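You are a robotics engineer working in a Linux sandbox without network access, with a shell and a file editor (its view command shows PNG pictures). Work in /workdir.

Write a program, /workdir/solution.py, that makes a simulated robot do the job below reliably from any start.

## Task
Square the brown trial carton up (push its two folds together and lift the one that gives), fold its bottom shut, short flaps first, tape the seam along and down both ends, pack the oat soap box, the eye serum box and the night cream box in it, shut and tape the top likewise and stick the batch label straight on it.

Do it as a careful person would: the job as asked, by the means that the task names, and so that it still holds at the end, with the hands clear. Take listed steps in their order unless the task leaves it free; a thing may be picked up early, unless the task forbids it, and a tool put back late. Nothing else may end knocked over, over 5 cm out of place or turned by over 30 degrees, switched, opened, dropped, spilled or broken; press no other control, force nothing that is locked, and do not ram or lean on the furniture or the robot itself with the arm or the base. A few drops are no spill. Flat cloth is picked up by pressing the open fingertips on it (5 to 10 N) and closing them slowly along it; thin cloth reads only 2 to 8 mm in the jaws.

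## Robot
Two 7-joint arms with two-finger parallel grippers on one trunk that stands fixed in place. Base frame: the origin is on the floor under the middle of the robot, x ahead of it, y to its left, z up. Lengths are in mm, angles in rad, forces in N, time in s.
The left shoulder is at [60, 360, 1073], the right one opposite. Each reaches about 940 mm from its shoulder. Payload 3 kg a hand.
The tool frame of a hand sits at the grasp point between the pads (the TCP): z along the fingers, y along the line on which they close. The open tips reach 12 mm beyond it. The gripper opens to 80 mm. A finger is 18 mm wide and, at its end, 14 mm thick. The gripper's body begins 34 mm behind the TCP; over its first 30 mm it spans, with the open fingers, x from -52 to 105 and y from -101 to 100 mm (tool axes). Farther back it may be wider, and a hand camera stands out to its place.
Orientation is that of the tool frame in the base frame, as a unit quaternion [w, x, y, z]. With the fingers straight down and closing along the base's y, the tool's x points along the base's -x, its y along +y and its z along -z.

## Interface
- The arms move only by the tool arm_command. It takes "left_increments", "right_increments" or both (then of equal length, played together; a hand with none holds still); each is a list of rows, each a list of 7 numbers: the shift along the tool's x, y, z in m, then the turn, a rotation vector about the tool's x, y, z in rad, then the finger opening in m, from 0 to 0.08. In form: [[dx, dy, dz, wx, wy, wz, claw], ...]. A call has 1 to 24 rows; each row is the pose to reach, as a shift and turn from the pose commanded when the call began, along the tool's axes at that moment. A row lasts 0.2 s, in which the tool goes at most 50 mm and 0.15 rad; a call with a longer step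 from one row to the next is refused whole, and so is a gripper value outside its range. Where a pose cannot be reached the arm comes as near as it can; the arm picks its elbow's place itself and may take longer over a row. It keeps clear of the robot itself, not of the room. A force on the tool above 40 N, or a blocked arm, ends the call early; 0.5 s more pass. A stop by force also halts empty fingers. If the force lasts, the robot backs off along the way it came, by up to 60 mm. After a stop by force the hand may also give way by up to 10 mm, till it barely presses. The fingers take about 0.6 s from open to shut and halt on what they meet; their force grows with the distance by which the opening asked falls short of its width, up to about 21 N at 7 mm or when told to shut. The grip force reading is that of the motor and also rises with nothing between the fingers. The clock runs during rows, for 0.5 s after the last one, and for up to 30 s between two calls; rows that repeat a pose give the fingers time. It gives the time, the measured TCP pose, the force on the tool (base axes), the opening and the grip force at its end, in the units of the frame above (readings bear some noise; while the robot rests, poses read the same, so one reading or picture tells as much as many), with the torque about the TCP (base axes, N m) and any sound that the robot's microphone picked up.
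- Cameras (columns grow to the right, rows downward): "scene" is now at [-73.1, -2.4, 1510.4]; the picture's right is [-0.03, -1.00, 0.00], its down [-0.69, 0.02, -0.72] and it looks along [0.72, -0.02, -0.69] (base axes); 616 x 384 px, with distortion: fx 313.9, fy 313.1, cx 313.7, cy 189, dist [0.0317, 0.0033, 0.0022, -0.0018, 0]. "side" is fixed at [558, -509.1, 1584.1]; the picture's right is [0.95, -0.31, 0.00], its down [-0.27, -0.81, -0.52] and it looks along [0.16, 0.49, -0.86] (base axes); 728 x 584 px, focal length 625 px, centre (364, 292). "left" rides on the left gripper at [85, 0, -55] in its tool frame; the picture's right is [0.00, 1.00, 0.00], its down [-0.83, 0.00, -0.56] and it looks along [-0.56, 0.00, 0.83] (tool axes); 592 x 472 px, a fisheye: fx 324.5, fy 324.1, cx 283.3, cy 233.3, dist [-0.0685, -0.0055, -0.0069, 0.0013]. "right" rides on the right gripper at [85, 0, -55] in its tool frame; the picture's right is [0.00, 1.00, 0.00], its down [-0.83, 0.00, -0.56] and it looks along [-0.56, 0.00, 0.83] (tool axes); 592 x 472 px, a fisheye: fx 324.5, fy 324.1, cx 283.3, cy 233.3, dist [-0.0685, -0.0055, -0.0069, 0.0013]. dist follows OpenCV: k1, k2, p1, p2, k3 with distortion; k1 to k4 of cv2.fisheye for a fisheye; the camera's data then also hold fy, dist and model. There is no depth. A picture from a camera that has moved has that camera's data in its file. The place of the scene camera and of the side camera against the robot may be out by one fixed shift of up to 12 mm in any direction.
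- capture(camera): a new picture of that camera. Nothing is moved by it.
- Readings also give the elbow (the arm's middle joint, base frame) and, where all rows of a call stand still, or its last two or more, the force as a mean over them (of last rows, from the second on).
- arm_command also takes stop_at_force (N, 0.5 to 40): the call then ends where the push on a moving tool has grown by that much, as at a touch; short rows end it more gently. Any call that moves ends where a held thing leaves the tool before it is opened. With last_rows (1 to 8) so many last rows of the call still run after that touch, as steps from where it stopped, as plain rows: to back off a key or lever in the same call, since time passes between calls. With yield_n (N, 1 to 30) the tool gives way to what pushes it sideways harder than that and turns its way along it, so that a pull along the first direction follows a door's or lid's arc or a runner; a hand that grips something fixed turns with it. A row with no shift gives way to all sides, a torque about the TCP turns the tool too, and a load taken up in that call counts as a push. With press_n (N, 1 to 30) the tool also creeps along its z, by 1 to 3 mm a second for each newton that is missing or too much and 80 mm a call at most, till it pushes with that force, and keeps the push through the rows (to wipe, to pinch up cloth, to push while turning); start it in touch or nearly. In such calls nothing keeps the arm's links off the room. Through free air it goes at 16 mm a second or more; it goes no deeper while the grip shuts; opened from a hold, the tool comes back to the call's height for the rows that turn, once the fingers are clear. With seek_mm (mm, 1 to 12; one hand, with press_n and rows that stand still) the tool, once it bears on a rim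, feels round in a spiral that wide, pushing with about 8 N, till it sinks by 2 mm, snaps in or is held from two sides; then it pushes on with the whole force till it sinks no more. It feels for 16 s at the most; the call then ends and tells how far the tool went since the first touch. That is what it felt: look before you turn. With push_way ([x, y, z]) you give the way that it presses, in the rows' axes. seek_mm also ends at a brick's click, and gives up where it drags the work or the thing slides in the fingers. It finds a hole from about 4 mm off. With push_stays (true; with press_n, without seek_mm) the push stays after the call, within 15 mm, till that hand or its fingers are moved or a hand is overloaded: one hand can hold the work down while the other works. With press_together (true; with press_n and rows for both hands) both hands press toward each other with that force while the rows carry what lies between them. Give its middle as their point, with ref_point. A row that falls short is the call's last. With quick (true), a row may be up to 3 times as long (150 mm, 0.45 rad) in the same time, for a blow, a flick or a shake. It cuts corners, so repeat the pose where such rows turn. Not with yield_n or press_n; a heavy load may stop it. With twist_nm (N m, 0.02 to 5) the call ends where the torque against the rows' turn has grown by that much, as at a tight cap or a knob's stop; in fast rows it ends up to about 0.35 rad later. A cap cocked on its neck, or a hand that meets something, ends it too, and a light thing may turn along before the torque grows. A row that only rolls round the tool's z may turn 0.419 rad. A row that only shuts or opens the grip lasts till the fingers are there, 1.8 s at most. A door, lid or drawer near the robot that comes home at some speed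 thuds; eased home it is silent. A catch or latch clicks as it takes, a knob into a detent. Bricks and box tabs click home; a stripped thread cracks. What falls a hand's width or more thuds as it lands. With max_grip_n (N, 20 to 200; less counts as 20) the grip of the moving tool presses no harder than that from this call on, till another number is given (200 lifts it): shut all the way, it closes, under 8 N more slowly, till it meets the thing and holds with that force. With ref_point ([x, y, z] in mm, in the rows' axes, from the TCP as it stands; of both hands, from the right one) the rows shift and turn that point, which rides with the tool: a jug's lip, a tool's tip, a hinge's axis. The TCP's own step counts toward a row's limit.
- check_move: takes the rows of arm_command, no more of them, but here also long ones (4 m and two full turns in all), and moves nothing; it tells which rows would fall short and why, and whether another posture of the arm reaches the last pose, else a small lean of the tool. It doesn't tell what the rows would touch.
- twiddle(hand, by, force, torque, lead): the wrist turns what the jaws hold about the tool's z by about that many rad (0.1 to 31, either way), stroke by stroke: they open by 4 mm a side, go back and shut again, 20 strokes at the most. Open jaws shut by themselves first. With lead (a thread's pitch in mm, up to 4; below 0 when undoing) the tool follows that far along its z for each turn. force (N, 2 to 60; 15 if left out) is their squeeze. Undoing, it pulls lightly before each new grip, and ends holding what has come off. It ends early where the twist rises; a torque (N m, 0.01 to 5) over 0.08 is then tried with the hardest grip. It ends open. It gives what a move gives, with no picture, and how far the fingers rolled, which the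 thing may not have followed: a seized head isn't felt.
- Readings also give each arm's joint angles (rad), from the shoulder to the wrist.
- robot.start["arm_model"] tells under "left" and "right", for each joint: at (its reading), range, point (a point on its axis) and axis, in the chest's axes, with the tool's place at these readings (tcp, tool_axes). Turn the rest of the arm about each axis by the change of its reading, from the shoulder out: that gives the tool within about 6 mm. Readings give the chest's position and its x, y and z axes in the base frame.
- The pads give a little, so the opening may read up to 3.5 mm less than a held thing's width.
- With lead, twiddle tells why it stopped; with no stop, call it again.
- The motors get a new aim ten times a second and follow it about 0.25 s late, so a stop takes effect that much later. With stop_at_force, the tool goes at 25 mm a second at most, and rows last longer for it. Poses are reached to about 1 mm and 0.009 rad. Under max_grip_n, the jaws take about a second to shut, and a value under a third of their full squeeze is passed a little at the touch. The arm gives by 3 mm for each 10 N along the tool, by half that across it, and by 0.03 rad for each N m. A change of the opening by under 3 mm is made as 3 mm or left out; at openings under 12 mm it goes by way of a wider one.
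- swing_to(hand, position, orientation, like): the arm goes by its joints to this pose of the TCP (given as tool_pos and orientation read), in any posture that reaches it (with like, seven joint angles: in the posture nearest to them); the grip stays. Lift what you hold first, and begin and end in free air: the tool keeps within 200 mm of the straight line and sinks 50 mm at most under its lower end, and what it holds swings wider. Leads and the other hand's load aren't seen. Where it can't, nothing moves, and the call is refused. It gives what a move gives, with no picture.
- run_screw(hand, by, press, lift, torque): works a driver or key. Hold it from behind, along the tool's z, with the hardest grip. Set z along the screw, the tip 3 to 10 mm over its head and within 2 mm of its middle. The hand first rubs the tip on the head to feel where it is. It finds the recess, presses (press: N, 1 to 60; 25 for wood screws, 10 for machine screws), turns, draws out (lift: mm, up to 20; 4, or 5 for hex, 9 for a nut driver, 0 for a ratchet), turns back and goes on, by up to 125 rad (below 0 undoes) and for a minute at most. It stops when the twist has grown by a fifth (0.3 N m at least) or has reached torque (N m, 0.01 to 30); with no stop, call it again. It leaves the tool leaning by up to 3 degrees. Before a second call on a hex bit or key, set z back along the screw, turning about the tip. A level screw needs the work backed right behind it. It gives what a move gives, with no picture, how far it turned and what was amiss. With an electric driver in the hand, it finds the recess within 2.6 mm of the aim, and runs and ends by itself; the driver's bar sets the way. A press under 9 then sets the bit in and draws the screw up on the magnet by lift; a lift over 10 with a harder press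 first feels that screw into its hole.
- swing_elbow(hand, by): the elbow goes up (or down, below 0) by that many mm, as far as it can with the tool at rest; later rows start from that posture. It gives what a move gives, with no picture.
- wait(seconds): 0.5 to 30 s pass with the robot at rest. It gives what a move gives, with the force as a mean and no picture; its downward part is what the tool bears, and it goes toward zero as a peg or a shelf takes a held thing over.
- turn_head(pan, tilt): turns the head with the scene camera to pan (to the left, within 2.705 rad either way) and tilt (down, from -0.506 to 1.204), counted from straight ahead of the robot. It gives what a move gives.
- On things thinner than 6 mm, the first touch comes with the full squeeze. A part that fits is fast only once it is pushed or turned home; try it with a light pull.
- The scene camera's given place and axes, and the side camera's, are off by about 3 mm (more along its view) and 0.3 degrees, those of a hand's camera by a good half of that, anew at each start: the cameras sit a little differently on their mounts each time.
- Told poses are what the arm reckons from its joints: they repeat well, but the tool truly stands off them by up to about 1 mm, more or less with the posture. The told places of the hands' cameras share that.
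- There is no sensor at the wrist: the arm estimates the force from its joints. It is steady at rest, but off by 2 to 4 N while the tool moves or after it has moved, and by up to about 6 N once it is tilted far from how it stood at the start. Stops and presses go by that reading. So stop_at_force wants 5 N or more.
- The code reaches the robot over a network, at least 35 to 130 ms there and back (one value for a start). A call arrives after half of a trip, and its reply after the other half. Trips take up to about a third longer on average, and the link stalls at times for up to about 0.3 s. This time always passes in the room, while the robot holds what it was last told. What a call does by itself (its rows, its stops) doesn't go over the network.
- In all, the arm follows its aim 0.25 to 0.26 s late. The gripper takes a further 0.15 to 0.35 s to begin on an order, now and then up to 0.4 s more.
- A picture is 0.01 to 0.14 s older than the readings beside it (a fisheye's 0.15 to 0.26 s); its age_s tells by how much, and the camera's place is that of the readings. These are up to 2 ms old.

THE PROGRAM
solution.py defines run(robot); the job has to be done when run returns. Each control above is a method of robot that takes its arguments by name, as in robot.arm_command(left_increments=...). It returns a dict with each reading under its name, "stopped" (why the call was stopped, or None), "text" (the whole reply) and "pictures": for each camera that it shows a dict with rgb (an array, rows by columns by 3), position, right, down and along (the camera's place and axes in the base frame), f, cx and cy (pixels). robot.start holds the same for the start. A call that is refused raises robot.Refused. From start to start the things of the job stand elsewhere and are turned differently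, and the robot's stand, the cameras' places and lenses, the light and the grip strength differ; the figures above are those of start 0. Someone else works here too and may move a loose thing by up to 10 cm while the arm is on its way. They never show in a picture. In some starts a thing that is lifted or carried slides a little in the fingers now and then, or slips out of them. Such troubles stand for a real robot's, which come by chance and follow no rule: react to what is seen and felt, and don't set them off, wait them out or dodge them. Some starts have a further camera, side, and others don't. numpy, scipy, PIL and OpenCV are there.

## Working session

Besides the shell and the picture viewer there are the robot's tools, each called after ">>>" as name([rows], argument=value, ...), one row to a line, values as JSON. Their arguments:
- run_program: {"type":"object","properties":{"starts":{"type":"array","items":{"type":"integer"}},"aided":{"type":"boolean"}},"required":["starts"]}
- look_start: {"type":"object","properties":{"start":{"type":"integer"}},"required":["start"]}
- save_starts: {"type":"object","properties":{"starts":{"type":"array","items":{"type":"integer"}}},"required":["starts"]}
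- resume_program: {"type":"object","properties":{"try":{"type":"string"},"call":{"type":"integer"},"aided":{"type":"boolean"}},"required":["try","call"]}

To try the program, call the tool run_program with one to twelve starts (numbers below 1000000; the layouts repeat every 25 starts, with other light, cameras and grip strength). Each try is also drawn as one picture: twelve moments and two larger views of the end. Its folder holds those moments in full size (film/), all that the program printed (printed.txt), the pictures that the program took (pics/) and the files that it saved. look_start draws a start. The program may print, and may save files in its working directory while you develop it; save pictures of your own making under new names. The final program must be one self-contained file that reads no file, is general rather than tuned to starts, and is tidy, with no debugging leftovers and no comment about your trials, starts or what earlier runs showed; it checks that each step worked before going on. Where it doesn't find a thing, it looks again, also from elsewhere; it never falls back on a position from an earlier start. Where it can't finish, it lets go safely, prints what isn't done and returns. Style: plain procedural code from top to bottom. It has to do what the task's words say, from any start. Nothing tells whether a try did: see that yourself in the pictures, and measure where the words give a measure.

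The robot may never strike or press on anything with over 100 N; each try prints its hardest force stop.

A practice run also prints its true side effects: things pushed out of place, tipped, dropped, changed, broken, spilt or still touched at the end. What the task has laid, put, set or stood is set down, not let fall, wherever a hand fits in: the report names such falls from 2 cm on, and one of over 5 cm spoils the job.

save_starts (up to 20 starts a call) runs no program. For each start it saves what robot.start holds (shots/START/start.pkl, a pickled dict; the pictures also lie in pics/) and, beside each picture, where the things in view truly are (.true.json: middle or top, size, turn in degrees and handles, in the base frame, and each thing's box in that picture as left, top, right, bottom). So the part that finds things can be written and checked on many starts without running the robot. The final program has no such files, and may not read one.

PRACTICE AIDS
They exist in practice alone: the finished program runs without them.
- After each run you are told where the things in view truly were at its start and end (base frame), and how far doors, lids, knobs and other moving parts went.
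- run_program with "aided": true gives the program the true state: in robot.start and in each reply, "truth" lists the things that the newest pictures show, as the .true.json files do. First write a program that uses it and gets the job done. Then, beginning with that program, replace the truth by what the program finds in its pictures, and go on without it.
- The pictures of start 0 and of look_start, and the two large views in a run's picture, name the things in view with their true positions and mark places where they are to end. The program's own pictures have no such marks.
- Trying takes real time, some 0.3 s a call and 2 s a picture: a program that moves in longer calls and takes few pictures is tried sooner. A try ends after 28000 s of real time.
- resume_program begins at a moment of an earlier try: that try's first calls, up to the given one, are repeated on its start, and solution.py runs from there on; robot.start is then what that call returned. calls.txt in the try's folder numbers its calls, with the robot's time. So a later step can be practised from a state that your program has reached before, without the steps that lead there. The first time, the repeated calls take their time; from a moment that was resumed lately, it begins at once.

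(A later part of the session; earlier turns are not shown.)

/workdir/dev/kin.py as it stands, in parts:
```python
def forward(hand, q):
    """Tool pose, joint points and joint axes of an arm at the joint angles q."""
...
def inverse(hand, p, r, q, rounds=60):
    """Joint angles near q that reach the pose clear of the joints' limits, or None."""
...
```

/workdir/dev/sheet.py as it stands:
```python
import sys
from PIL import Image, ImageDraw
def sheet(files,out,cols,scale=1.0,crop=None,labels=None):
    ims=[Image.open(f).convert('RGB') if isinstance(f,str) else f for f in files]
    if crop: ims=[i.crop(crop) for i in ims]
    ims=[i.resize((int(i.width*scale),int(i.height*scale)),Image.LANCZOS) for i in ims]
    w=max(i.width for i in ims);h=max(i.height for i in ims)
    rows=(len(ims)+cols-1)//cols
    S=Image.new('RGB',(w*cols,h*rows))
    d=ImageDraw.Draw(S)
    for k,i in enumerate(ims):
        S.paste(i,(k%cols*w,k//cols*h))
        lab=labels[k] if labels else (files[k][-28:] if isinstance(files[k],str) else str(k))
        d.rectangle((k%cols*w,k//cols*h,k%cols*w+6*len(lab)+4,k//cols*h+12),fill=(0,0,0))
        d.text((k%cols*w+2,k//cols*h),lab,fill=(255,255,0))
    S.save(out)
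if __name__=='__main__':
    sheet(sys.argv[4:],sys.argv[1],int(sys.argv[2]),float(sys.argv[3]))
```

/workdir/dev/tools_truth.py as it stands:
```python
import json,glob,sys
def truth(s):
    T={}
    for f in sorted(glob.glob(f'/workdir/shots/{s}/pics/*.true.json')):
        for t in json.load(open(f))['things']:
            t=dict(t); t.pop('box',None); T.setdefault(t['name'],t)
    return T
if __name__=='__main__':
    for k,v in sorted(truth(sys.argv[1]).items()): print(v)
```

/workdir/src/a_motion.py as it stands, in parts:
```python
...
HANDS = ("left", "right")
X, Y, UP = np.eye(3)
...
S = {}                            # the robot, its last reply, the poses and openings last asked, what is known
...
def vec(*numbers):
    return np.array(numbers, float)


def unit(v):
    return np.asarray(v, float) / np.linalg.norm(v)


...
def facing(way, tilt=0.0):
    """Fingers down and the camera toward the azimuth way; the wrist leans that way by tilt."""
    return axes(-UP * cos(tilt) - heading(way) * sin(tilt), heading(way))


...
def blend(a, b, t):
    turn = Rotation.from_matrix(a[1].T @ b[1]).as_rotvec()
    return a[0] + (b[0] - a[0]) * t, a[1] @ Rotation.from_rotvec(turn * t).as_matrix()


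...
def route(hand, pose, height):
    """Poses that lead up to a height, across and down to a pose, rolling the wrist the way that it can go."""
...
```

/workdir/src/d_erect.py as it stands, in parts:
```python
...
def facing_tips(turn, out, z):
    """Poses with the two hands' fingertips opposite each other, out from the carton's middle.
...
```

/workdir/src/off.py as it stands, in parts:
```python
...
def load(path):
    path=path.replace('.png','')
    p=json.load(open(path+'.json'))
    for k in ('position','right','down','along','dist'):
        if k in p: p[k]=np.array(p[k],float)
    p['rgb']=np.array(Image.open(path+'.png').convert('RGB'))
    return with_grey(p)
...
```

```bash
cd /workdir; cat runs/045*/log.txt | sed 's/| inside.*//' | cut -c1-170; cat runs/045*/joints.txt | tr -s ' ' | head -12
```

```text
> spread_long_flaps @146 t=281
   !! 150 ['left hand out of reach, approached as far as the arm can: row 21 (row 21: the arm would meet the other arm; short by 6.0 mm and 0.017 rad)']
DEV EXC 150     ~~~~~~^^^^^^^^^^^^^^^^^^^^^^^^^^^^^^^^^^^^^^^^^^^^^^^^^^^^^^^^^^^^^^^^^^^^^^^^^^^^^^^^^
  File "solution.py", line 201, in follow
    need(why is None, f"a move was stopped ({why})")
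    ~~~~^^^^^^^^^^^^^^^^^^^^^^^^^^^^^^^^^^^^^^^^^^^^
  File "solution.py", line 146, in need
    raise RuntimeError(trouble)
RuntimeError: a move was stopped (out of reach)

END @150 t=295.4 real=19
145 arm_command [ 520. 429.7 1080.7] [ 99 36 -117 131 34 71 -35] [ 107 193 1350] | [ 644.9 -20.6 1218.3] [ 32 10 0 89 -13 63 -143] [ 175 -286 1369]
146 swing_to [ 520. 429.8 1079.5] [ -8 -14 0 133 0 61 -9] [ 61 360 1400] | [ 644.8 -20.6 1218.3] [ 32 10 0 89 -13 63 -143] [ 175 -286 1369]
147 arm_command [ 520. 430. 1079.4] [ -8 -14 0 133 0 61 -9] [ 61 361 1400] | [ 542.3 -357.1 1104.2] [ 14 -15 -13 131 -4 60 -28] [ 59 -379 1399]
148 arm_command [ 520. 429.8 1079.5] [ -8 -14 0 133 0 61 -9] [ 61 361 1400] | [ 519.8 -430.8 1079.5] [ 7 -15 -15 133 -4 61 -6] [ 58 -381 1399]
149 swing_to [ 520. 430. 1079.4] [ -8 -14 0 133 0 61 -9] [ 61 361 1400] | [ 520. -430. 1079.7] [ -7 -14 -2 133 0 61 -8] [ 61 -363 1400]
150 arm_command [ 633.9 56.3 1047.7] [ 13 22 18 93 -8 70 -11] [ 239 293 1338] | [ 776.9 -89.9 1047.4] [ 13 46 15 55 -14 80 -109] [ 330 -276 1237]
```

```bash
cd /workdir/src; cat > arms.py <<'E'
exec(open('/workdir/src/off.py').read())
exec(open('/workdir/dev/kin.py').read())
S['model']=pickle.load(open('/workdir/shots/0/start.pkl','rb'))['arm_model']
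def spheres(hand,q):
    p,r,pts,ways=forward(hand,q)
    W=pts[5]; f=unit(W-pts[3]); inward=ways[5]*(-1 if hand=='left' else 1); z=r[:,2]; F=p-207*z
    return [('plate',W+85*inward,50),('fore',W-120*f+75*inward,42),('fore2',W-250*f,60),('W',W,55),('F',F,55),('top',F-45*z,48),('fl',F+75*z,46),('elbow',pts[3],75)]
def arm_gap(ql,qr):
    return min((round(np.linalg.norm(a[1]-b[1])-a[2]-b[2]),a[0],b[0]) for a in spheres('left',ql) for b in spheres('right',qr))
def track(hand,q,poses):
    """follows poses with least joint motion; returns the joint path or the index that fails"""
    out=[]; at=forward(hand,q)[:2]
    for k,goal in enumerate(poses):
        n=int(max(1,np.linalg.norm(goal[0]-at[0])/25,Rotation.from_matrix(at[1].T@goal[1]).magnitude()/0.1))
        for i in range(n):
            q2=inverse(hand,*blend(at,goal,(i+1)/n),q)
            if q2 is None: return out+[None]
            q=q2
        at=goal; out.append(q)
    return out
def swivel(hand,q,deg):
    p,r,pts,ways=forward(hand,q)
    def ang(q):
        pts=forward(hand,q)[2]; ax=unit(pts[5]-pts[0]); e=pts[3]-pts[0]; e-=ax*(e@ax); up=unit(UP-ax*ax[2]); out=np.cross(up,ax)*(1 if hand=='left' else -1)
        return np.degrees(np.arctan2(e@out,e@up))
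    if deg is None: return ang(q)
    q=np.array(q,float)
    for _ in range(400):
        if abs(ang(q)-deg)<0.7: break
        h,_,pts,ways=forward(hand,q); J=np.vstack([np.cross(ways,h-pts).T/300,ways.T]); n=np.linalg.svd(J)[2][-1]*0.02
        c=[inverse(hand,p,r,q+s*n) for s in (1,-1)]; c=[x for x in c if x is not None]
        if not c: break
        q=min(c,key=lambda x:abs(ang(x)-deg))
    return q
deg=lambda q: None if q is None else np.round(np.degrees(q)).astype(int)
REST={h:(vec(520,430 if h=='left' else -430,1080),facing(180)) for h in HANDS}
def rest_q(hand,sw): return swivel(hand,inverse(hand,*REST[hand],np.radians([-8,-14,0,133,0,61,-9])),sw)
def go(hand,q,pose,height):
    S['aim']={hand:forward(hand,q)[:2]}
    return track(hand,q,route(hand,pose,height))[-1]
E
python3 - <<'E'
exec(open('/workdir/src/arms.py').read())
print('fail045',arm_gap(np.radians([13,22,18,93,-8,70,-11]),np.radians([13,46,15,55,-14,80,-109])))
ql,qr=[-0.7,0.8,1.3,1.9,-1.,0.7,0.2],[0.2,0.8,0.4,1.1,-0.4,1.3,-1.7]
print('ok027',arm_gap(ql,qr),swivel('left',ql,None),swivel('right',qr,None))
S['carton']=vec(705,-20,730),45
for hinge in (907.5,834):
  for sw in (0,30,50,70):
    q={h:rest_q(h,sw) for h in HANDS}
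    print('swivel',sw,np.round(q['left'],2).tolist(),np.round(q['right'],2).tolist())
    path=[(90,100,110),(90,58,55),(90,120,10),(90,110,110),(45,130,110),(0,132,100),(0,130,46),(0,71,-2),(0,64,-19),(0,87,-36),(0,70,100),(45,130,100),(90,150,90),(90,152,32),(90,100,45),(90,58,42),(90,46,1),(90,50,70)]
    P=[facing_tips(a,b,hinge+c) for a,b,c in path]
    Q=[track(h,go(h,q[h],P[0][k],hinge+140),[p[k] for p in P]) for k,h in enumerate(HANDS)]
    print('  ',[ (arm_gap(a,b)[0] if a is not None and b is not None else None) for a,b in zip(*Q)], [round(swivel(h,Q[k][1],None)) for k,h in enumerate(HANDS)])
E
```

```text
fail045 (-14, 'F', 'plate')
ok027 (33, 'F', 'plate') 44.618762815528434 16.584080991563603
swivel 0 [-0.15, -0.25, -0.0, 2.33, -0.0, 1.07, -0.15] [-0.15, -0.25, -0.0, 2.33, -0.0, 1.07, -0.15]
   [-17, -3, -10, -16, 15, -3, 1, 2, 6, -3, 1, 17, 15, 21, -15, -3, -9, -6] [8, 16]
swivel 30 [1.0, -0.53, -1.03, 2.3, -0.49, 1.18, 0.23] [1.0, -0.53, -1.03, 2.3, -0.49, 1.18, 0.23]Traceback (most recent call last):
  File "<stdin>", line 12, in <module>
  File "<string>", line 12, in track
  File "<string>", line 8, in forward
TypeError: 'NoneType' object is not iterable
```

```bash
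cd /workdir/src; ls -la; wc -l *.py; cat a_motion.py
```

```text
total 84
drwxr-xr-x 2 agent agent  4096 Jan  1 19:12 .
drwxr-xr-x 9 agent agent  4096 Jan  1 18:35 ..
-rw-r--r-- 1 agent agent  9770 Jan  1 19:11 a_motion.py
-rw-r--r-- 1 agent agent  2182 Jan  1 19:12 arms.py
-rw-r--r-- 1 agent agent 12613 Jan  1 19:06 b_vision.py
-rw-r--r-- 1 agent agent  6008 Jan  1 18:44 c_boxes.py
-rw-r--r-- 1 agent agent 10495 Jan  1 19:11 d_erect.py
-rwxr-xr-x 1 agent agent  1215 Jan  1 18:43 mk.py
-rw-r--r-- 1 agent agent  1471 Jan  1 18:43 off.py
-rw-r--r-- 1 agent agent  4141 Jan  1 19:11 overlay.py
-rw-r--r-- 1 agent agent   124 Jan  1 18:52 trace.txt
-rw-r--r-- 1 agent agent   360 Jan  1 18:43 z_run.py
  258 a_motion.py
   40 arms.py
  254 b_vision.py
  140 c_boxes.py
  220 d_erect.py
   21 mk.py
   28 off.py
   82 overlay.py
   12 z_run.py
 1055 total
"""Erects, tapes, packs, shuts and labels a carton with two arms.

Lengths are in mm and angles in degrees, in the base frame. A pose is (position, rotation matrix).
A step that cannot be finished raises RuntimeError; run() then lets go and says what is left.
"""
import itertools
import re

import cv2
import numpy as np
from scipy.spatial.transform import Rotation

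HANDS = ("left", "right")
X, Y, UP = np.eye(3)
TABLE = 730.0
TIP = 12.6                        # from the TCP to the ends of the fingers
LENGTH, WIDTH = 223.0, 153.0      # the carton, from the middle of a wall to that of the opposite one
WALL, FLAP, CARD = 101.0, 75.0, 3.0
FLAT = 372.0                      # the flat carton, from fold to fold
BOXES = {"oat soap box": ("orange", (80.0, 52.0, 30.0)),
         "eye serum box": ("teal", (100.0, 34.0, 34.0)),
         "night cream box": ("purple", (52.0, 52.0, 40.0))}
POSTURE = {"left": [-0.15, 0.0, 0.0, 2.2, 0.0, 0.95, -0.15], "right": [-0.15, 0.0, 0.0, 2.2, 0.0, 0.95, -0.15]}

S = {}                            # the robot, its last reply, the poses and openings last asked, what is known


# ---------------------------------------------------------------- geometry

def vec(*numbers):
    return np.array(numbers, float)


def unit(v):
    return np.asarray(v, float) / np.linalg.norm(v)


def sin(degrees):
    return np.sin(np.radians(degrees))


def cos(degrees):
    return np.cos(np.radians(degrees))


def wrap(degrees, period=360.0):
    return (degrees + period / 2) % period - period / 2


def heading(degrees):
    return vec(cos(degrees), sin(degrees), 0)


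def azimuth(v):
    return np.degrees(np.arctan2(v[1], v[0]))


def level(p, z):
    return vec(p[0], p[1], z)


def turned(axis, degrees):
    return Rotation.from_rotvec(unit(axis) * np.radians(degrees)).as_matrix()


def axes(z, x):
    """Tool orientation with the fingers along z and the camera on the side of x."""
    z = unit(z)
    x = unit(x - z * np.dot(x, z))
    return np.column_stack([x, np.cross(z, x), z])


def facing(way, tilt=0.0):
    """Fingers down and the camera toward the azimuth way; the wrist leans that way by tilt."""
    return axes(-UP * cos(tilt) - heading(way) * sin(tilt), heading(way))


def by_tip(p, r):
    """The pose that has the ends of the fingers at p."""
    return p - TIP * r[:, 2], r


def shoulder(hand):
    return S["chest"] + vec(60, 360 if hand == "left" else -360, 0)


def in_reach(hand, pose):
    back = shoulder(hand) - (pose[0] - 207 * pose[1][:, 2])
    along = back @ pose[1][:, 2]
    return np.hypot(along, np.sqrt(back @ back - along ** 2) - 88) < 703


def roll_of(hand, pose):
    """How far the wrist is rolled from the middle of its range."""
    lean = Rotation.align_vectors([-UP], [pose[1][:, 2]])[0].as_matrix()
    middle = azimuth(pose[0] - shoulder(hand)) + (135 if hand == "left" else 225)
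    return wrap(azimuth(lean @ pose[1][:, 0]) - middle), middle, Rotation.from_matrix(lean.T).as_rotvec()


def can_take(hand, pose):
    return in_reach(hand, pose) and abs(roll_of(hand, pose)[0]) < 155


def drawn_back(pose, by):
    return pose[0] - by * pose[1][:, 2], pose[1]


def lattice(x0, x1, y0, y1, z0, z1):
    lines = [np.linspace(a, b, 2 + int(abs(b - a) / 14)) for a, b in ((x0, x1), (y0, y1), (z0, z1))]
    return np.stack(np.meshgrid(*lines), -1).reshape(-1, 3)


def hand_points(pose, opening):
    """Points that fill a hand: its body, the block behind it, the camera, the flange and the fingers."""
    parts = [(-20, 20, -101, 101, -105, -34), (-53, -30, -16, 16, -82, -44), (76, 111, -13, 13, -80, -48),
             (-44, 44, -44, 44, -150, -110)]
    for side in (-1, 1):
        parts += [(-9, 9, side * opening / 2, side * (opening / 2 + 14), -8, TIP),
                  (-9, 9, side * opening / 2, side * (opening / 2 + 27), -34, -15)]
    return pose[0] + np.vstack([lattice(*part) for part in parts]) @ pose[1].T


def room(points, blocks):
    """How far points stay from upright blocks, each given as (middle of its foot, azimuth, size)."""
    return min([(np.abs((points - p - UP * size[2] / 2) @ turned(UP, yaw)) - vec(*size) / 2).max(1).min()
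                for p, yaw, size in blocks], default=np.inf)


# ---------------------------------------------------------------- moving

def measured(hand):
    w, x, y, z = S["last"][hand + "_orientation"]
    return vec(*S["last"][hand + "_tool_pos"]), Rotation.from_quat([x, y, z, w]).as_matrix()


def force(hand):
    return vec(*S["last"][hand + "_wrist_force"])


def gap(hand):
    return S["last"][hand + "_finger_gap"]


def need(good, trouble):
    if not good:
        raise RuntimeError(trouble)


def blend(a, b, t):
    turn = Rotation.from_matrix(a[1].T @ b[1]).as_rotvec()
    return a[0] + (b[0] - a[0]) * t, a[1] @ Rotation.from_rotvec(turn * t).as_matrix()


def rows_for(paths, step, turn):
    """Cuts each hand's list of poses into the same number of short steps."""
    dense = {hand: [] for hand in paths}
    at = {hand: S["aim"][hand] for hand in paths}
    for k in range(max(map(len, paths.values()))):
        goal = {hand: path[min(k, len(path) - 1)] for hand, path in paths.items()}
        count = max(max(np.linalg.norm(goal[hand][0] - at[hand][0]) / step,
                        Rotation.from_matrix(at[hand][1].T @ goal[hand][1]).magnitude() / turn) for hand in paths)
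        count = max(1, int(np.ceil(count - 1e-6)))
        for hand in paths:
            dense[hand] += [blend(at[hand], goal[hand], (i + 1) / count) for i in range(count)]
        at = goal
    return dense


def attempt(paths, step=40.0, turn=0.13, claw=None, **options):
    """Moves hands through lists of poses, in step with each other. Returns why they stopped early, or None."""
    if claw is not None:
        S["claw"].update({hand: float(np.clip(claw, 0, 80)) for hand in paths})
    dense = rows_for(paths, step, turn)
    for first in range(0, len(next(iter(dense.values()))), 24):
        part = {hand: [S["aim"][hand]] + poses[first:first + 24] for hand, poses in dense.items()}
        rows = {hand + "_increments": [
            [*map(float, poses[0][1].T @ (p - poses[0][0]) / 1000),
             *map(float, Rotation.from_matrix(poses[0][1].T @ r).as_rotvec()), S["claw"][hand] / 1000]
            for p, r in poses[1:]] for hand, poses in part.items()}
        S["last"] = S["robot"].arm_command(**rows, **options)
        S["sounds"] += re.findall(r"\w+", " ".join(re.findall(r"heard:(.*)", S["last"]["text"])))
        why = S["last"]["stopped"] or ("out of reach" if "out of reach" in S["last"]["text"] else None)
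        for hand, poses in part.items():
            if why and "lies on the row's line" in why:
                row = int(re.search(r"row (\d+)", why).group(1))
                near = poses[max(0, row - 3):row + 1]
                fine = [blend(a, b, t) for a, b in zip(near, near[1:]) for t in np.linspace(0, 1, 41)]
                S["aim"][hand] = min(fine, key=lambda pose: np.linalg.norm(pose[0] - measured(hand)[0]))
            else:
                S["aim"][hand] = measured(hand) if why or "press_n" in options else poses[-1]
        if why:
            for hand in HANDS:
                if hand not in paths and "force" in why:
                    S["aim"][hand] = measured(hand)
            return why
    return None


def follow(paths, **options):
    why = attempt(paths, **options)
    need(why is None, f"a move was stopped ({why})")


def move(hand, p=None, r=None, **options):
    aim = S["aim"][hand]
    follow({hand: [(aim[0] if p is None else p, aim[1] if r is None else r)]}, **options)


def shift(hand, by, **options):
    move(hand, S["aim"][hand][0] + by, **options)


def both(pairs, **options):
    """Moves the two hands through a list of (left pose, right pose)."""
    follow({"left": [pair[0] for pair in pairs], "right": [pair[1] for pair in pairs]}, **options)


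def feel(hand, p, newtons=6.0):
    """Moves slowly toward p. Tells whether the hand met something on the way."""
    why = attempt({hand: [(p, S["aim"][hand][1])]}, step=5, stop_at_force=newtons)
    need(why is None or "force" in why, f"a move was stopped ({why})")
    return why is not None


def pause(seconds):
    S["last"] = S["robot"].wait(seconds=seconds)


def route(hand, pose, height):
    """Poses that lead up to a height, across and down to a pose, rolling the wrist the way that it can go."""
    start = S["aim"][hand]
    ends = [(level(p, max(p[2], height)), r) for p, r in (start, pose)]
    (roll0, middle0, lean0), (roll1, middle1, lean1) = roll_of(hand, ends[0]), roll_of(hand, ends[1])
    way0, way1 = middle0 + roll0, middle1 + roll1
    across = [(ends[0][0] + (ends[1][0] - ends[0][0]) * t,
               Rotation.from_rotvec(lean0 + (lean1 - lean0) * t).as_matrix() @ facing(way0 + (way1 - way0) * t))
              for t in (0.25, 0.5, 0.75)]
    for k, (p, r) in enumerate(across):
        while not in_reach(hand, (p, r)):
            p = p + 10 * unit(shoulder(hand) - p) * [1, 1, 0]
        across[k] = p, r
    return [ends[0], *across, ends[1], pose]


def travel(hand, pose, height, **options):
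    follow({hand: route(hand, pose, height)}, **options)


def travel_both(pair, height, **options):
    follow({hand: route(hand, pose, height) for hand, pose in zip(HANDS, pair)}, **options)


def rest(*hands):
    """Takes hands out of the way and brings their arms back to the same posture each time."""
    poses = {hand: (vec(520, 430 if hand == "left" else -430, 1080), facing(180)) for hand in hands}
    follow({hand: route(hand, pose, 1050) for hand, pose in poses.items()})
    for hand, (p, _) in poses.items():
        S["last"] = S["robot"].swing_to(hand=hand, position=p.tolist(), orientation=[0.0, 0.0, 1.0, 0.0], like=POSTURE[hand])
```

```bash
cd /workdir/src; cat b_vision.py c_boxes.py
```

```text
# ---------------------------------------------------------------- seeing

def project(picture, points):
    """Pixel places (column, row) of points, and whether they lie in the picture."""
    d = points - picture["position"]
    x, y, z = d @ picture["right"], d @ picture["down"], d @ picture["along"]
    k = picture.get("dist", np.zeros(5))
    if picture.get("model") == "fisheye":
        r = np.maximum(np.hypot(x, y), 1e-9)
        a = np.minimum(np.arctan2(r, z), 1.4)
        scale = a * (1 + k[0] * a**2 + k[1] * a**4 + k[2] * a**6 + k[3] * a**8) / r
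        u, v = x * scale, y * scale
        clear = (a < 0.93) & (v < 0.24)      # inside the lens's circle and above the hand's own fingers
    else:
        x, y = np.clip(x / np.maximum(z, 1e-3), -3, 3), np.clip(y / np.maximum(z, 1e-3), -3, 3)
        r2 = x * x + y * y
        scale = 1 + k[0] * r2 + k[1] * r2**2 + k[4] * r2**3
        u = x * scale + 2 * k[2] * x * y + k[3] * (r2 + 2 * x * x)
        v = y * scale + k[2] * (r2 + 2 * y * y) + 2 * k[3] * x * y
        clear = z > 0
    column, row = picture["f"] * u + picture["cx"], picture.get("fy", picture["f"]) * v + picture["cy"]
    rows, columns = picture["rgb"].shape[:2]
    return column, row, clear & (column >= 1) & (column < columns - 2) & (row >= 1) & (row < rows - 2)


def colours_at(picture, points):
    column, row, seen = project(picture, points)
    return cv2.remap(picture["rgb"], column.astype(np.float32), row.astype(np.float32), cv2.INTER_LINEAR), seen


def snapshot(camera):
    """A new picture, with the colour that the grey table has in it."""
    if camera != "scene":
        pause(0.5)
    picture = dict(S["robot"].capture(camera=camera)["pictures"][camera])
    return with_grey(picture)


def with_grey(picture):
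    xs, ys = np.meshgrid(np.arange(610, 900, 4.0), np.arange(-550, 850, 4.0))
    rgb, seen = colours_at(picture, np.dstack([xs, ys, np.full_like(xs, TABLE)]))
    rgb = rgb[seen & (rgb.min(2) > 70)].astype(float)
    tint = 1 - rgb.min(1) / rgb.max(1)
    dull = rgb[tint <= np.percentile(tint, 10) + 0.08] if len(rgb) > 200 else np.full((1, 3), 150.0)
    picture["grey"] = np.median(dull, axis=0)
    return picture


def chart(picture, origin, across, along, size, grain):
    """The picture redrawn on a plane round origin: columns run across, rows along, grain mm to a cell."""
    us, vs = [np.arange(-half, half + grain / 2, grain) for half in size]
    points = origin + us[None, :, None] * across + vs[:, None, None] * along
    rgb, seen = colours_at(picture, points)
    rgb = (cv2.GaussianBlur(rgb.astype(np.float32), (0, 0), 0.8) + 4) / (picture["grey"] + 4)
    return {"eye": vec(*picture["position"]), "points": points, "seen": seen, "grain": grain, "across": across,
            "along": along, "light": rgb.mean(2), "red": np.log(rgb[..., 0] / rgb[..., 1]),
            "yellow": np.log(rgb[..., 1] / rgb[..., 2])}


def from_above(picture, middle, size, grain, z=TABLE):
    """A chart of the level plane z, round the place where middle shows against that plane."""
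    eye = vec(*picture["position"])
    return chart(picture, eye + (middle - eye) * (z - eye[2]) / (middle[2] - eye[2]), X, Y, size, grain)


def tinted(view, colour):
    red, yellow, lit = view["red"], view["yellow"], view["seen"] & (view["light"] > 0.16)
    return lit & {"brown": (red * 0.5 + yellow * 0.87 > 0.22) & (yellow > 0.15) & (red > 0.05),
                  "orange": (red > 0.2) & (red - 0.5 * yellow > 0.1) & (yellow > 0.08),
                  "teal": (red < -0.2) & (yellow > 0.3 * red),
                  "purple": (yellow < -0.17) & (red > 0.06),
                  "blue": (yellow < -0.12) & (red < -0.07) & (yellow < 0.45 * red),
                  "grey": np.hypot(red, yellow) < 0.15,
                  "white": (np.hypot(red, yellow) < 0.2) & (view["light"] > 1.2)}[colour]


def patches(view, mask, join=0.0, least=100.0):
    """The parts of a mask, largest first; those less than join apart count as one."""
    mask = cv2.morphologyEx(mask.astype(np.uint8), cv2.MORPH_OPEN, np.ones((2, 2), np.uint8))
    size = 2 * int(join / view["grain"] / 2) + 1
    count, labels = cv2.connectedComponents(
        cv2.dilate(mask, cv2.getStructuringElement(cv2.MORPH_ELLIPSE, (size, size))))
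    areas = np.bincount(labels[mask > 0], minlength=count) * view["grain"] ** 2
    return [(labels == k) & (mask > 0) for k in np.argsort(-areas) if k and areas[k] >= least]


def filled(mask):
    """The convex outline of a mask, filled."""
    hull = cv2.convexHull(cv2.findNonZero(mask.astype(np.uint8)))
    return cv2.fillConvexPoly(np.zeros(mask.shape, np.uint8), hull, 1) > 0


def raised(view, point, z):
    """Where the line of sight through a point of a chart passes the height z."""
    return view["eye"] + (point - view["eye"]) * (z - view["eye"][2]) / (point[2] - view["eye"][2])


def shadow(view, parts):
    """The cells of a chart that convex parts, each given by its corners, would hide."""
    eye, corner = view["eye"], view["points"][0, 0]
    normal = np.cross(view["across"], view["along"])
    image = np.zeros(view["seen"].shape, np.uint8)
    for part in parts:
        d = part - eye
        d = eye - corner + d * ((corner - eye) @ normal / (d @ normal))[:, None]
        cells = np.clip(np.column_stack([d @ view["across"], d @ view["along"]]) / view["grain"], -9000, 9000)
        cv2.fillConvexPoly(image, cv2.convexHull(np.round(cells * 16).astype(np.int32)), 255, cv2.LINE_AA, 4)
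    return cv2.erode(image, np.ones((3, 3), np.uint8)) / np.float32(510) + image / np.float32(510)


def fit(view, mask, trusted, shape, guess, blurs=(12, 5, 2)):
    """The numbers for which shape(*numbers) best covers a mask, and the share of the two that then agrees."""
    numbers, target = vec(*guess), mask.astype(np.float32)
    for blur in blurs:
        def misfit(values):
            return cv2.GaussianBlur((shadow(view, shape(*values)) - target) * trusted, (0, 0),
                                    blur / view["grain"])[::2, ::2].ravel()
        for _ in range(8):
            now = misfit(numbers)
            slopes = np.column_stack([(misfit(numbers + d) - now) / 0.7 for d in 0.7 * np.eye(len(numbers))])
            change = -np.linalg.solve(slopes.T @ slopes + 1e-3 * np.eye(len(numbers)), slopes.T @ now)
            numbers += change / max(1.0, np.abs(change).max() / (2 * blur))
            if np.abs(change).max() < 0.04 * blur:
                break
    drawn = shadow(view, shape(*numbers)) > 0.5
    return numbers, (drawn & mask & trusted).sum() / max(1, ((drawn | mask) & trusted).sum())


def block(x, y, yaw, size, bottom=TABLE):
    """The corners of an upright block."""
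    return np.array([vec(x, y, bottom + c * size[2]) + heading(yaw) * a * size[0] + heading(yaw + 90) * b * size[1]
                     for a in (-0.5, 0.5) for b in (-0.5, 0.5) for c in (0, 1)])


def over_table(view, margin=8.0):
    points = view["points"]
    return view["seen"] & (points[..., 0] > S["front"] + margin) & (points[..., 1] > S["edge"] + margin)


def look_down(hand, p, height, way=180.0):
    """A picture of the hand's camera from above p, or from as near to there as the arm reaches."""
    pose = level(p, height), facing(way)
    while not in_reach(hand, pose):
        pose = pose[0] + 10 * unit(shoulder(hand) - pose[0]) * [1, 1, 0], pose[1]
    travel(hand, pose, height)
    return snapshot(hand)


def overview(picture):
    return chart(picture, vec(760, 150, TABLE), X, Y, (300, 800), 3.0)


def table_edges(picture):
    """The x of the table's front edge and the y of its right edge."""
    view = overview(picture)
    bare = tinted(view, "grey") & (view["light"] > 0.6)
    xs, ys = view["points"][0, :, 0], view["points"][:, 0, 1]
    rise = np.cumsum(bare[(ys > -330) & (ys < 620)].mean(0)[::-1] - 0.22)[::-1]
    front = xs[np.argmax(rise)]
    rise = np.cumsum(bare[ys < 0][:, (xs > front + 20) & (xs < front + 300)].mean(1)[::-1] - 0.4)[::-1]
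    return front, ys[np.argmax(rise)]


def spot_box(picture, name):
    """Roughly where a box lies, from a picture of the whole table; None if it does not show."""
    colour, size = BOXES[name]
    view = overview(picture)
    mask = tinted(view, colour) & over_table(view, -10) & (view["points"][..., 0] < 990)
    found = [raised(view, view["points"][part].mean(0), TABLE + 0.8 * size[2]) for part in patches(view, mask, 30, 400)]
    found = [p for p in found if p[1] < S["edge"] + 750]
    return found[0] if found else None


def locate_box(picture, name, near):
    """A box as (middle of its foot, azimuth of its length, size as it lies); None if it does not show in full."""
    colour, (length, width, height) = BOXES[name]
    view = from_above(picture, level(near, TABLE + height), (200, 200), 1.25)
    found = patches(view, tinted(view, colour) & over_table(view, -30), 36, 400)
    if not found:
        return None
    mask = filled(found[0])
    middle = raised(view, view["points"][mask].mean(0), TABLE + height / 2)
    (_, _), (a, b), slant = cv2.minAreaRect(cv2.findNonZero(mask.astype(np.uint8)))
    tries = []
    for size, doubt in (((length, width, height), 0.0), ((length, height, width), 0.03)):
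        for more in (0, 45, 90, 135) if length == width else (90 * (a < b),):
            (x, y, yaw), share = fit(view, mask, view["seen"], lambda x, y, yaw: [block(x, y, yaw, size)],
                                     (*middle[:2], slant + more), (5, 2))
            if view["seen"][shadow(view, [block(x, y, yaw, size)]) > 0.5].mean() > 0.9:
                tries.append((share - doubt, (vec(x, y, TABLE), yaw, size)))
        if tries and max(share for share, _ in tries) > 0.9:
            break
    share, box = max(tries, key=lambda result: result[0], default=(0, None))
    return box if share > 0.8 else None


def carton_mask(view, near, within):
    """The brown patch that is the carton, with its holes and slits closed."""
    around = np.linalg.norm(view["points"][..., :2] - near[:2], axis=2) < within
    brown = (tinted(view, "brown") & over_table(view) & around).astype(np.uint8)
    size = 2 * int(4 / view["grain"]) + 1
    brown = cv2.morphologyEx(brown, cv2.MORPH_CLOSE, np.ones((size, size), np.uint8))
    found = patches(view, brown, 0, 8000)
    if not found:
        return None
    outline = cv2.findContours(found[0].astype(np.uint8), cv2.RETR_EXTERNAL, cv2.CHAIN_APPROX_SIMPLE)[0]
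    return cv2.drawContours(np.zeros(brown.shape, np.uint8), outline, -1, 1, -1) > 0


def locate_flat(picture):
    """The middle of the flat carton and the azimuth from its right fold to its left; None if it does not show."""
    view = overview(picture)
    mask = carton_mask(view, vec(720, S["edge"] + 550), 520)
    if mask is None:
        return None
    middle = view["points"][mask].mean(0)
    slant = wrap(cv2.minAreaRect(cv2.findNonZero(mask.astype(np.uint8)))[2], 90) + 90
    view = chart(picture, middle, X, Y, (230, 260), 2.0)
    mask = carton_mask(view, middle, 260)
    if mask is None:
        return None
    size = (FLAT, WALL + 2 * FLAP - 1, 8)
    (x, y, yaw), share = fit(view, mask, over_table(view), lambda x, y, yaw: [block(x, y, yaw, size)],
                             (*middle[:2], slant))
    return (vec(x, y, TABLE), yaw) if share > 0.9 else None


def look_from(hand, eye, way=0.0, tilt=-21.0):
    """A picture taken with the hand's camera at eye; by default it looks straight down."""
    r = facing(way, tilt)
    pose = eye - r @ vec(85, 0, -55), r
    travel(hand, pose, max(pose[0][2] - 60, S["clear"]))
    return snapshot(hand)


def fit_carton(picture, corners, guess):
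    """Fits the outline of corners(x, y, ...) to that of the carton against the bare table. None if it does not fit."""
    view = chart(picture, vec(720, guess[1], TABLE), X, Y, (180, 380), 1.6)
    trusted = over_table(view, 14) & (view["points"][..., 0] < 872) & (view["points"][..., 1] > S["edge"] + 115)
    found = patches(view, tinted(view, "brown") & trusted, 8, 8000)
    if not found:
        return None
    numbers, share = fit(view, filled(found[0]), trusted, lambda *values: [corners(*values)], guess, (24, 10, 4, 2))
    print("    fit", numbers, round(share, 3)); said()  #DEV
    return numbers if share > 0.96 else None


def lying_tube(x, y, yaw, angle):
    """The corners of the open carton on its side, its end walls at an angle to the table."""
    lean = (WIDTH * cos(angle) / 2) * heading(yaw)
    bottom = block(x, y, yaw, (LENGTH + CARD - 1, WALL + 2 * FLAP - 4, 0))
    return np.vstack([bottom + lean, bottom - lean + UP * (WIDTH * sin(angle) + CARD)])


# ---------------------------------------------------------------- the three boxes

def survey():
    """Finds the table's edges and, roughly, the boxes."""
    rest(*HANDS)
    S["last"] = S["robot"].turn_head(pan=0.0, tilt=0.8)
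    picture = snapshot("scene")
    S["front"], S["edge"] = table_edges(picture)
    need(480 < S["front"] < 680 and S["edge"] < -250, "the table's edges were not found")
    print("   table", S["front"], S["edge"])  #DEV
    for name, (_, size) in BOXES.items():
        near = spot_box(picture, name)
        if near is not None:
            S["boxes"][name] = level(near, TABLE), 0.0, size


def note_box(picture, name, near):
    box = locate_box(picture, name, near)
    if box is not None:
        S["boxes"][name] = box
    print("    box", name, box and (box[0][:2], round(box[1]), box[2][1]), "true", true(name))  #DEV
    return box


def find_box(name):
    """Looks for a box where it was last, then where the head sees it, then all over the table's right part."""
    sweep = [vec(x, S["edge"] + y, TABLE) for y in (120, 300, 480) for x in (660, 820)]
    for near in [S["boxes"].get(name, [None])[0], "head", *sweep]:
        if isinstance(near, str):
            rest("right")
            near = spot_box(snapshot("scene"), name)
        if near is not None and note_box(look_down("right", near, S["clear"]), name, near):
            return S["boxes"][name]
    raise RuntimeError(f"the {name} was not found")


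def other_boxes(name):
    return [box for other, box in S["boxes"].items() if other != name]


def opening_for(box):
    return min(80.0, box[2][1] + 24)


def clearance(name, pose):
    """The room that the open right hand has at a pose, to the table and to the other boxes."""
    points = hand_points(pose, opening_for(S["boxes"][name]))
    return min(room(points, other_boxes(name)), 2 * (points[:, 2].min() - TABLE))


def grasps(name):
    """Ways to take a box across its width, the handiest first, as (pose, the same pose with the pads upright)."""
    p, yaw, size = S["boxes"][name]
    found = []
    for way, tilt, aside, off in itertools.product(yaw + np.arange(0, 360, 90 if size[0] == size[1] else 180),
                                                   range(-40, 31, 10), range(-18, 19, 6), (0, -0.25, 0.25)):
        at = p + UP * (size[2] - 9 + 0.1 * abs(tilt)) + heading(way) * off * size[0]
        pose = at, turned(heading(way), aside) @ facing(way, tilt)
        if can_take("right", pose) and can_take("right", drawn_back(pose, 110)):
            spare = clearance(name, pose)
            cost = abs(tilt) / 4 + abs(aside) + 24 * abs(off) + abs(roll_of("right", pose)[0]) / 30
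            found += [(cost + 3 * max(0, 12 - spare), pose, (at, facing(way, tilt)))] * int(spare > 2)
    return [(pose, upright) for _, pose, upright in sorted(found, key=lambda entry: entry[0])]


def holds_box(name):
    return abs(gap("right") - S["boxes"][name][2][1] + 1.5) < 4.5


def take_box(name, choose):
    """Picks a box up with the grasp that choose() names. Returns what choose() planned, or None if it failed."""
    box = S["boxes"][name]
    for _ in range(3):
        plan = choose(name)
        if plan is None:
            return None
        travel("right", drawn_back(plan[0], 110), S["clear"], claw=opening_for(box))
        before, box = box, note_box(snapshot("right"), name, box[0])
        if box is None:
            return None
        if np.linalg.norm(box[0] - before[0]) < 15 and abs(wrap(box[1] - before[1], 90)) < 10:
            break
    plan = choose(name)
    if plan is None:
        return None
    travel("right", drawn_back(plan[0], 60), 0, step=20)
    if not feel("right", plan[0][0], 7):
        attempt({"right": [plan[0]]}, claw=box[2][1] - 7)
        if holds_box(name) and not attempt({"right": [(plan[0][0] + 48 * UP, plan[0][1])]}, step=12):
            if holds_box(name):
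                return plan
    release_box(name)
    return None


def release_box(name):
    move("right", claw=opening_for(S["boxes"][name]))
    move("right", drawn_back(S["aim"]["right"], 110)[0], step=25)


def parking(name):
    """A grasp for a box and the pose that sets it down in a row along the table's right edge."""
    p, yaw, size = S["boxes"][name]
    body = lattice(-size[0] / 2, size[0] / 2, -size[1] / 2, size[1] / 2, 0, size[2])
    places = [vec(x, S["edge"] + 62, TABLE) for x in np.arange(S["front"] + 25 + size[0] / 2, 930, 8)]
    places = [place for place in places if room(body + place, other_boxes(name)) > 20]
    for pose, (at, upright) in grasps(name):
        way = azimuth(upright[:, 0])
        for place in places:
            for turn in (turned(UP, 180 - way), turned(UP, -way)):
                put = place + turn @ (at - p), turn @ upright
                if can_take("right", put) and clearance(name, put) > 8:
                    return pose, put, place
    return None


def park_boxes():
    """Sets the boxes aside, so that the carton has room."""
    for name in BOXES:
        find_box(name)
    waiting = sorted(BOXES, key=lambda name: S["boxes"][name][0][1])
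    for _ in range(12):
        name = waiting[0]
        plan = take_box(name, parking)
        if plan:
            _, put, place = plan
            print("    park", name, plan[0][0], "lean", plan[0][1][:, 2] * 57, "->", place)  #DEV
            if not attempt({"right": route("right", (put[0] + 15 * UP, put[1]), put[0][2] + 48)}, step=25):
                attempt({"right": [(put[0] - 2 * UP, put[1])]}, step=5, stop_at_force=6)
                S["boxes"][name] = place, 0.0, S["boxes"][name][2]
            release_box(name)
        p, yaw, size = note_box(snapshot("right"), name, S["boxes"][name][0]) or find_box(name)
        waiting.remove(name)
        if abs(p[1] - S["edge"] - 62) > 15 or abs(wrap(yaw, 90 if size[0] == size[1] else 180)) > 15:
            waiting.append(name)
        if not waiting:
            return rest("right")
    raise RuntimeError("the boxes could not be set aside")
```

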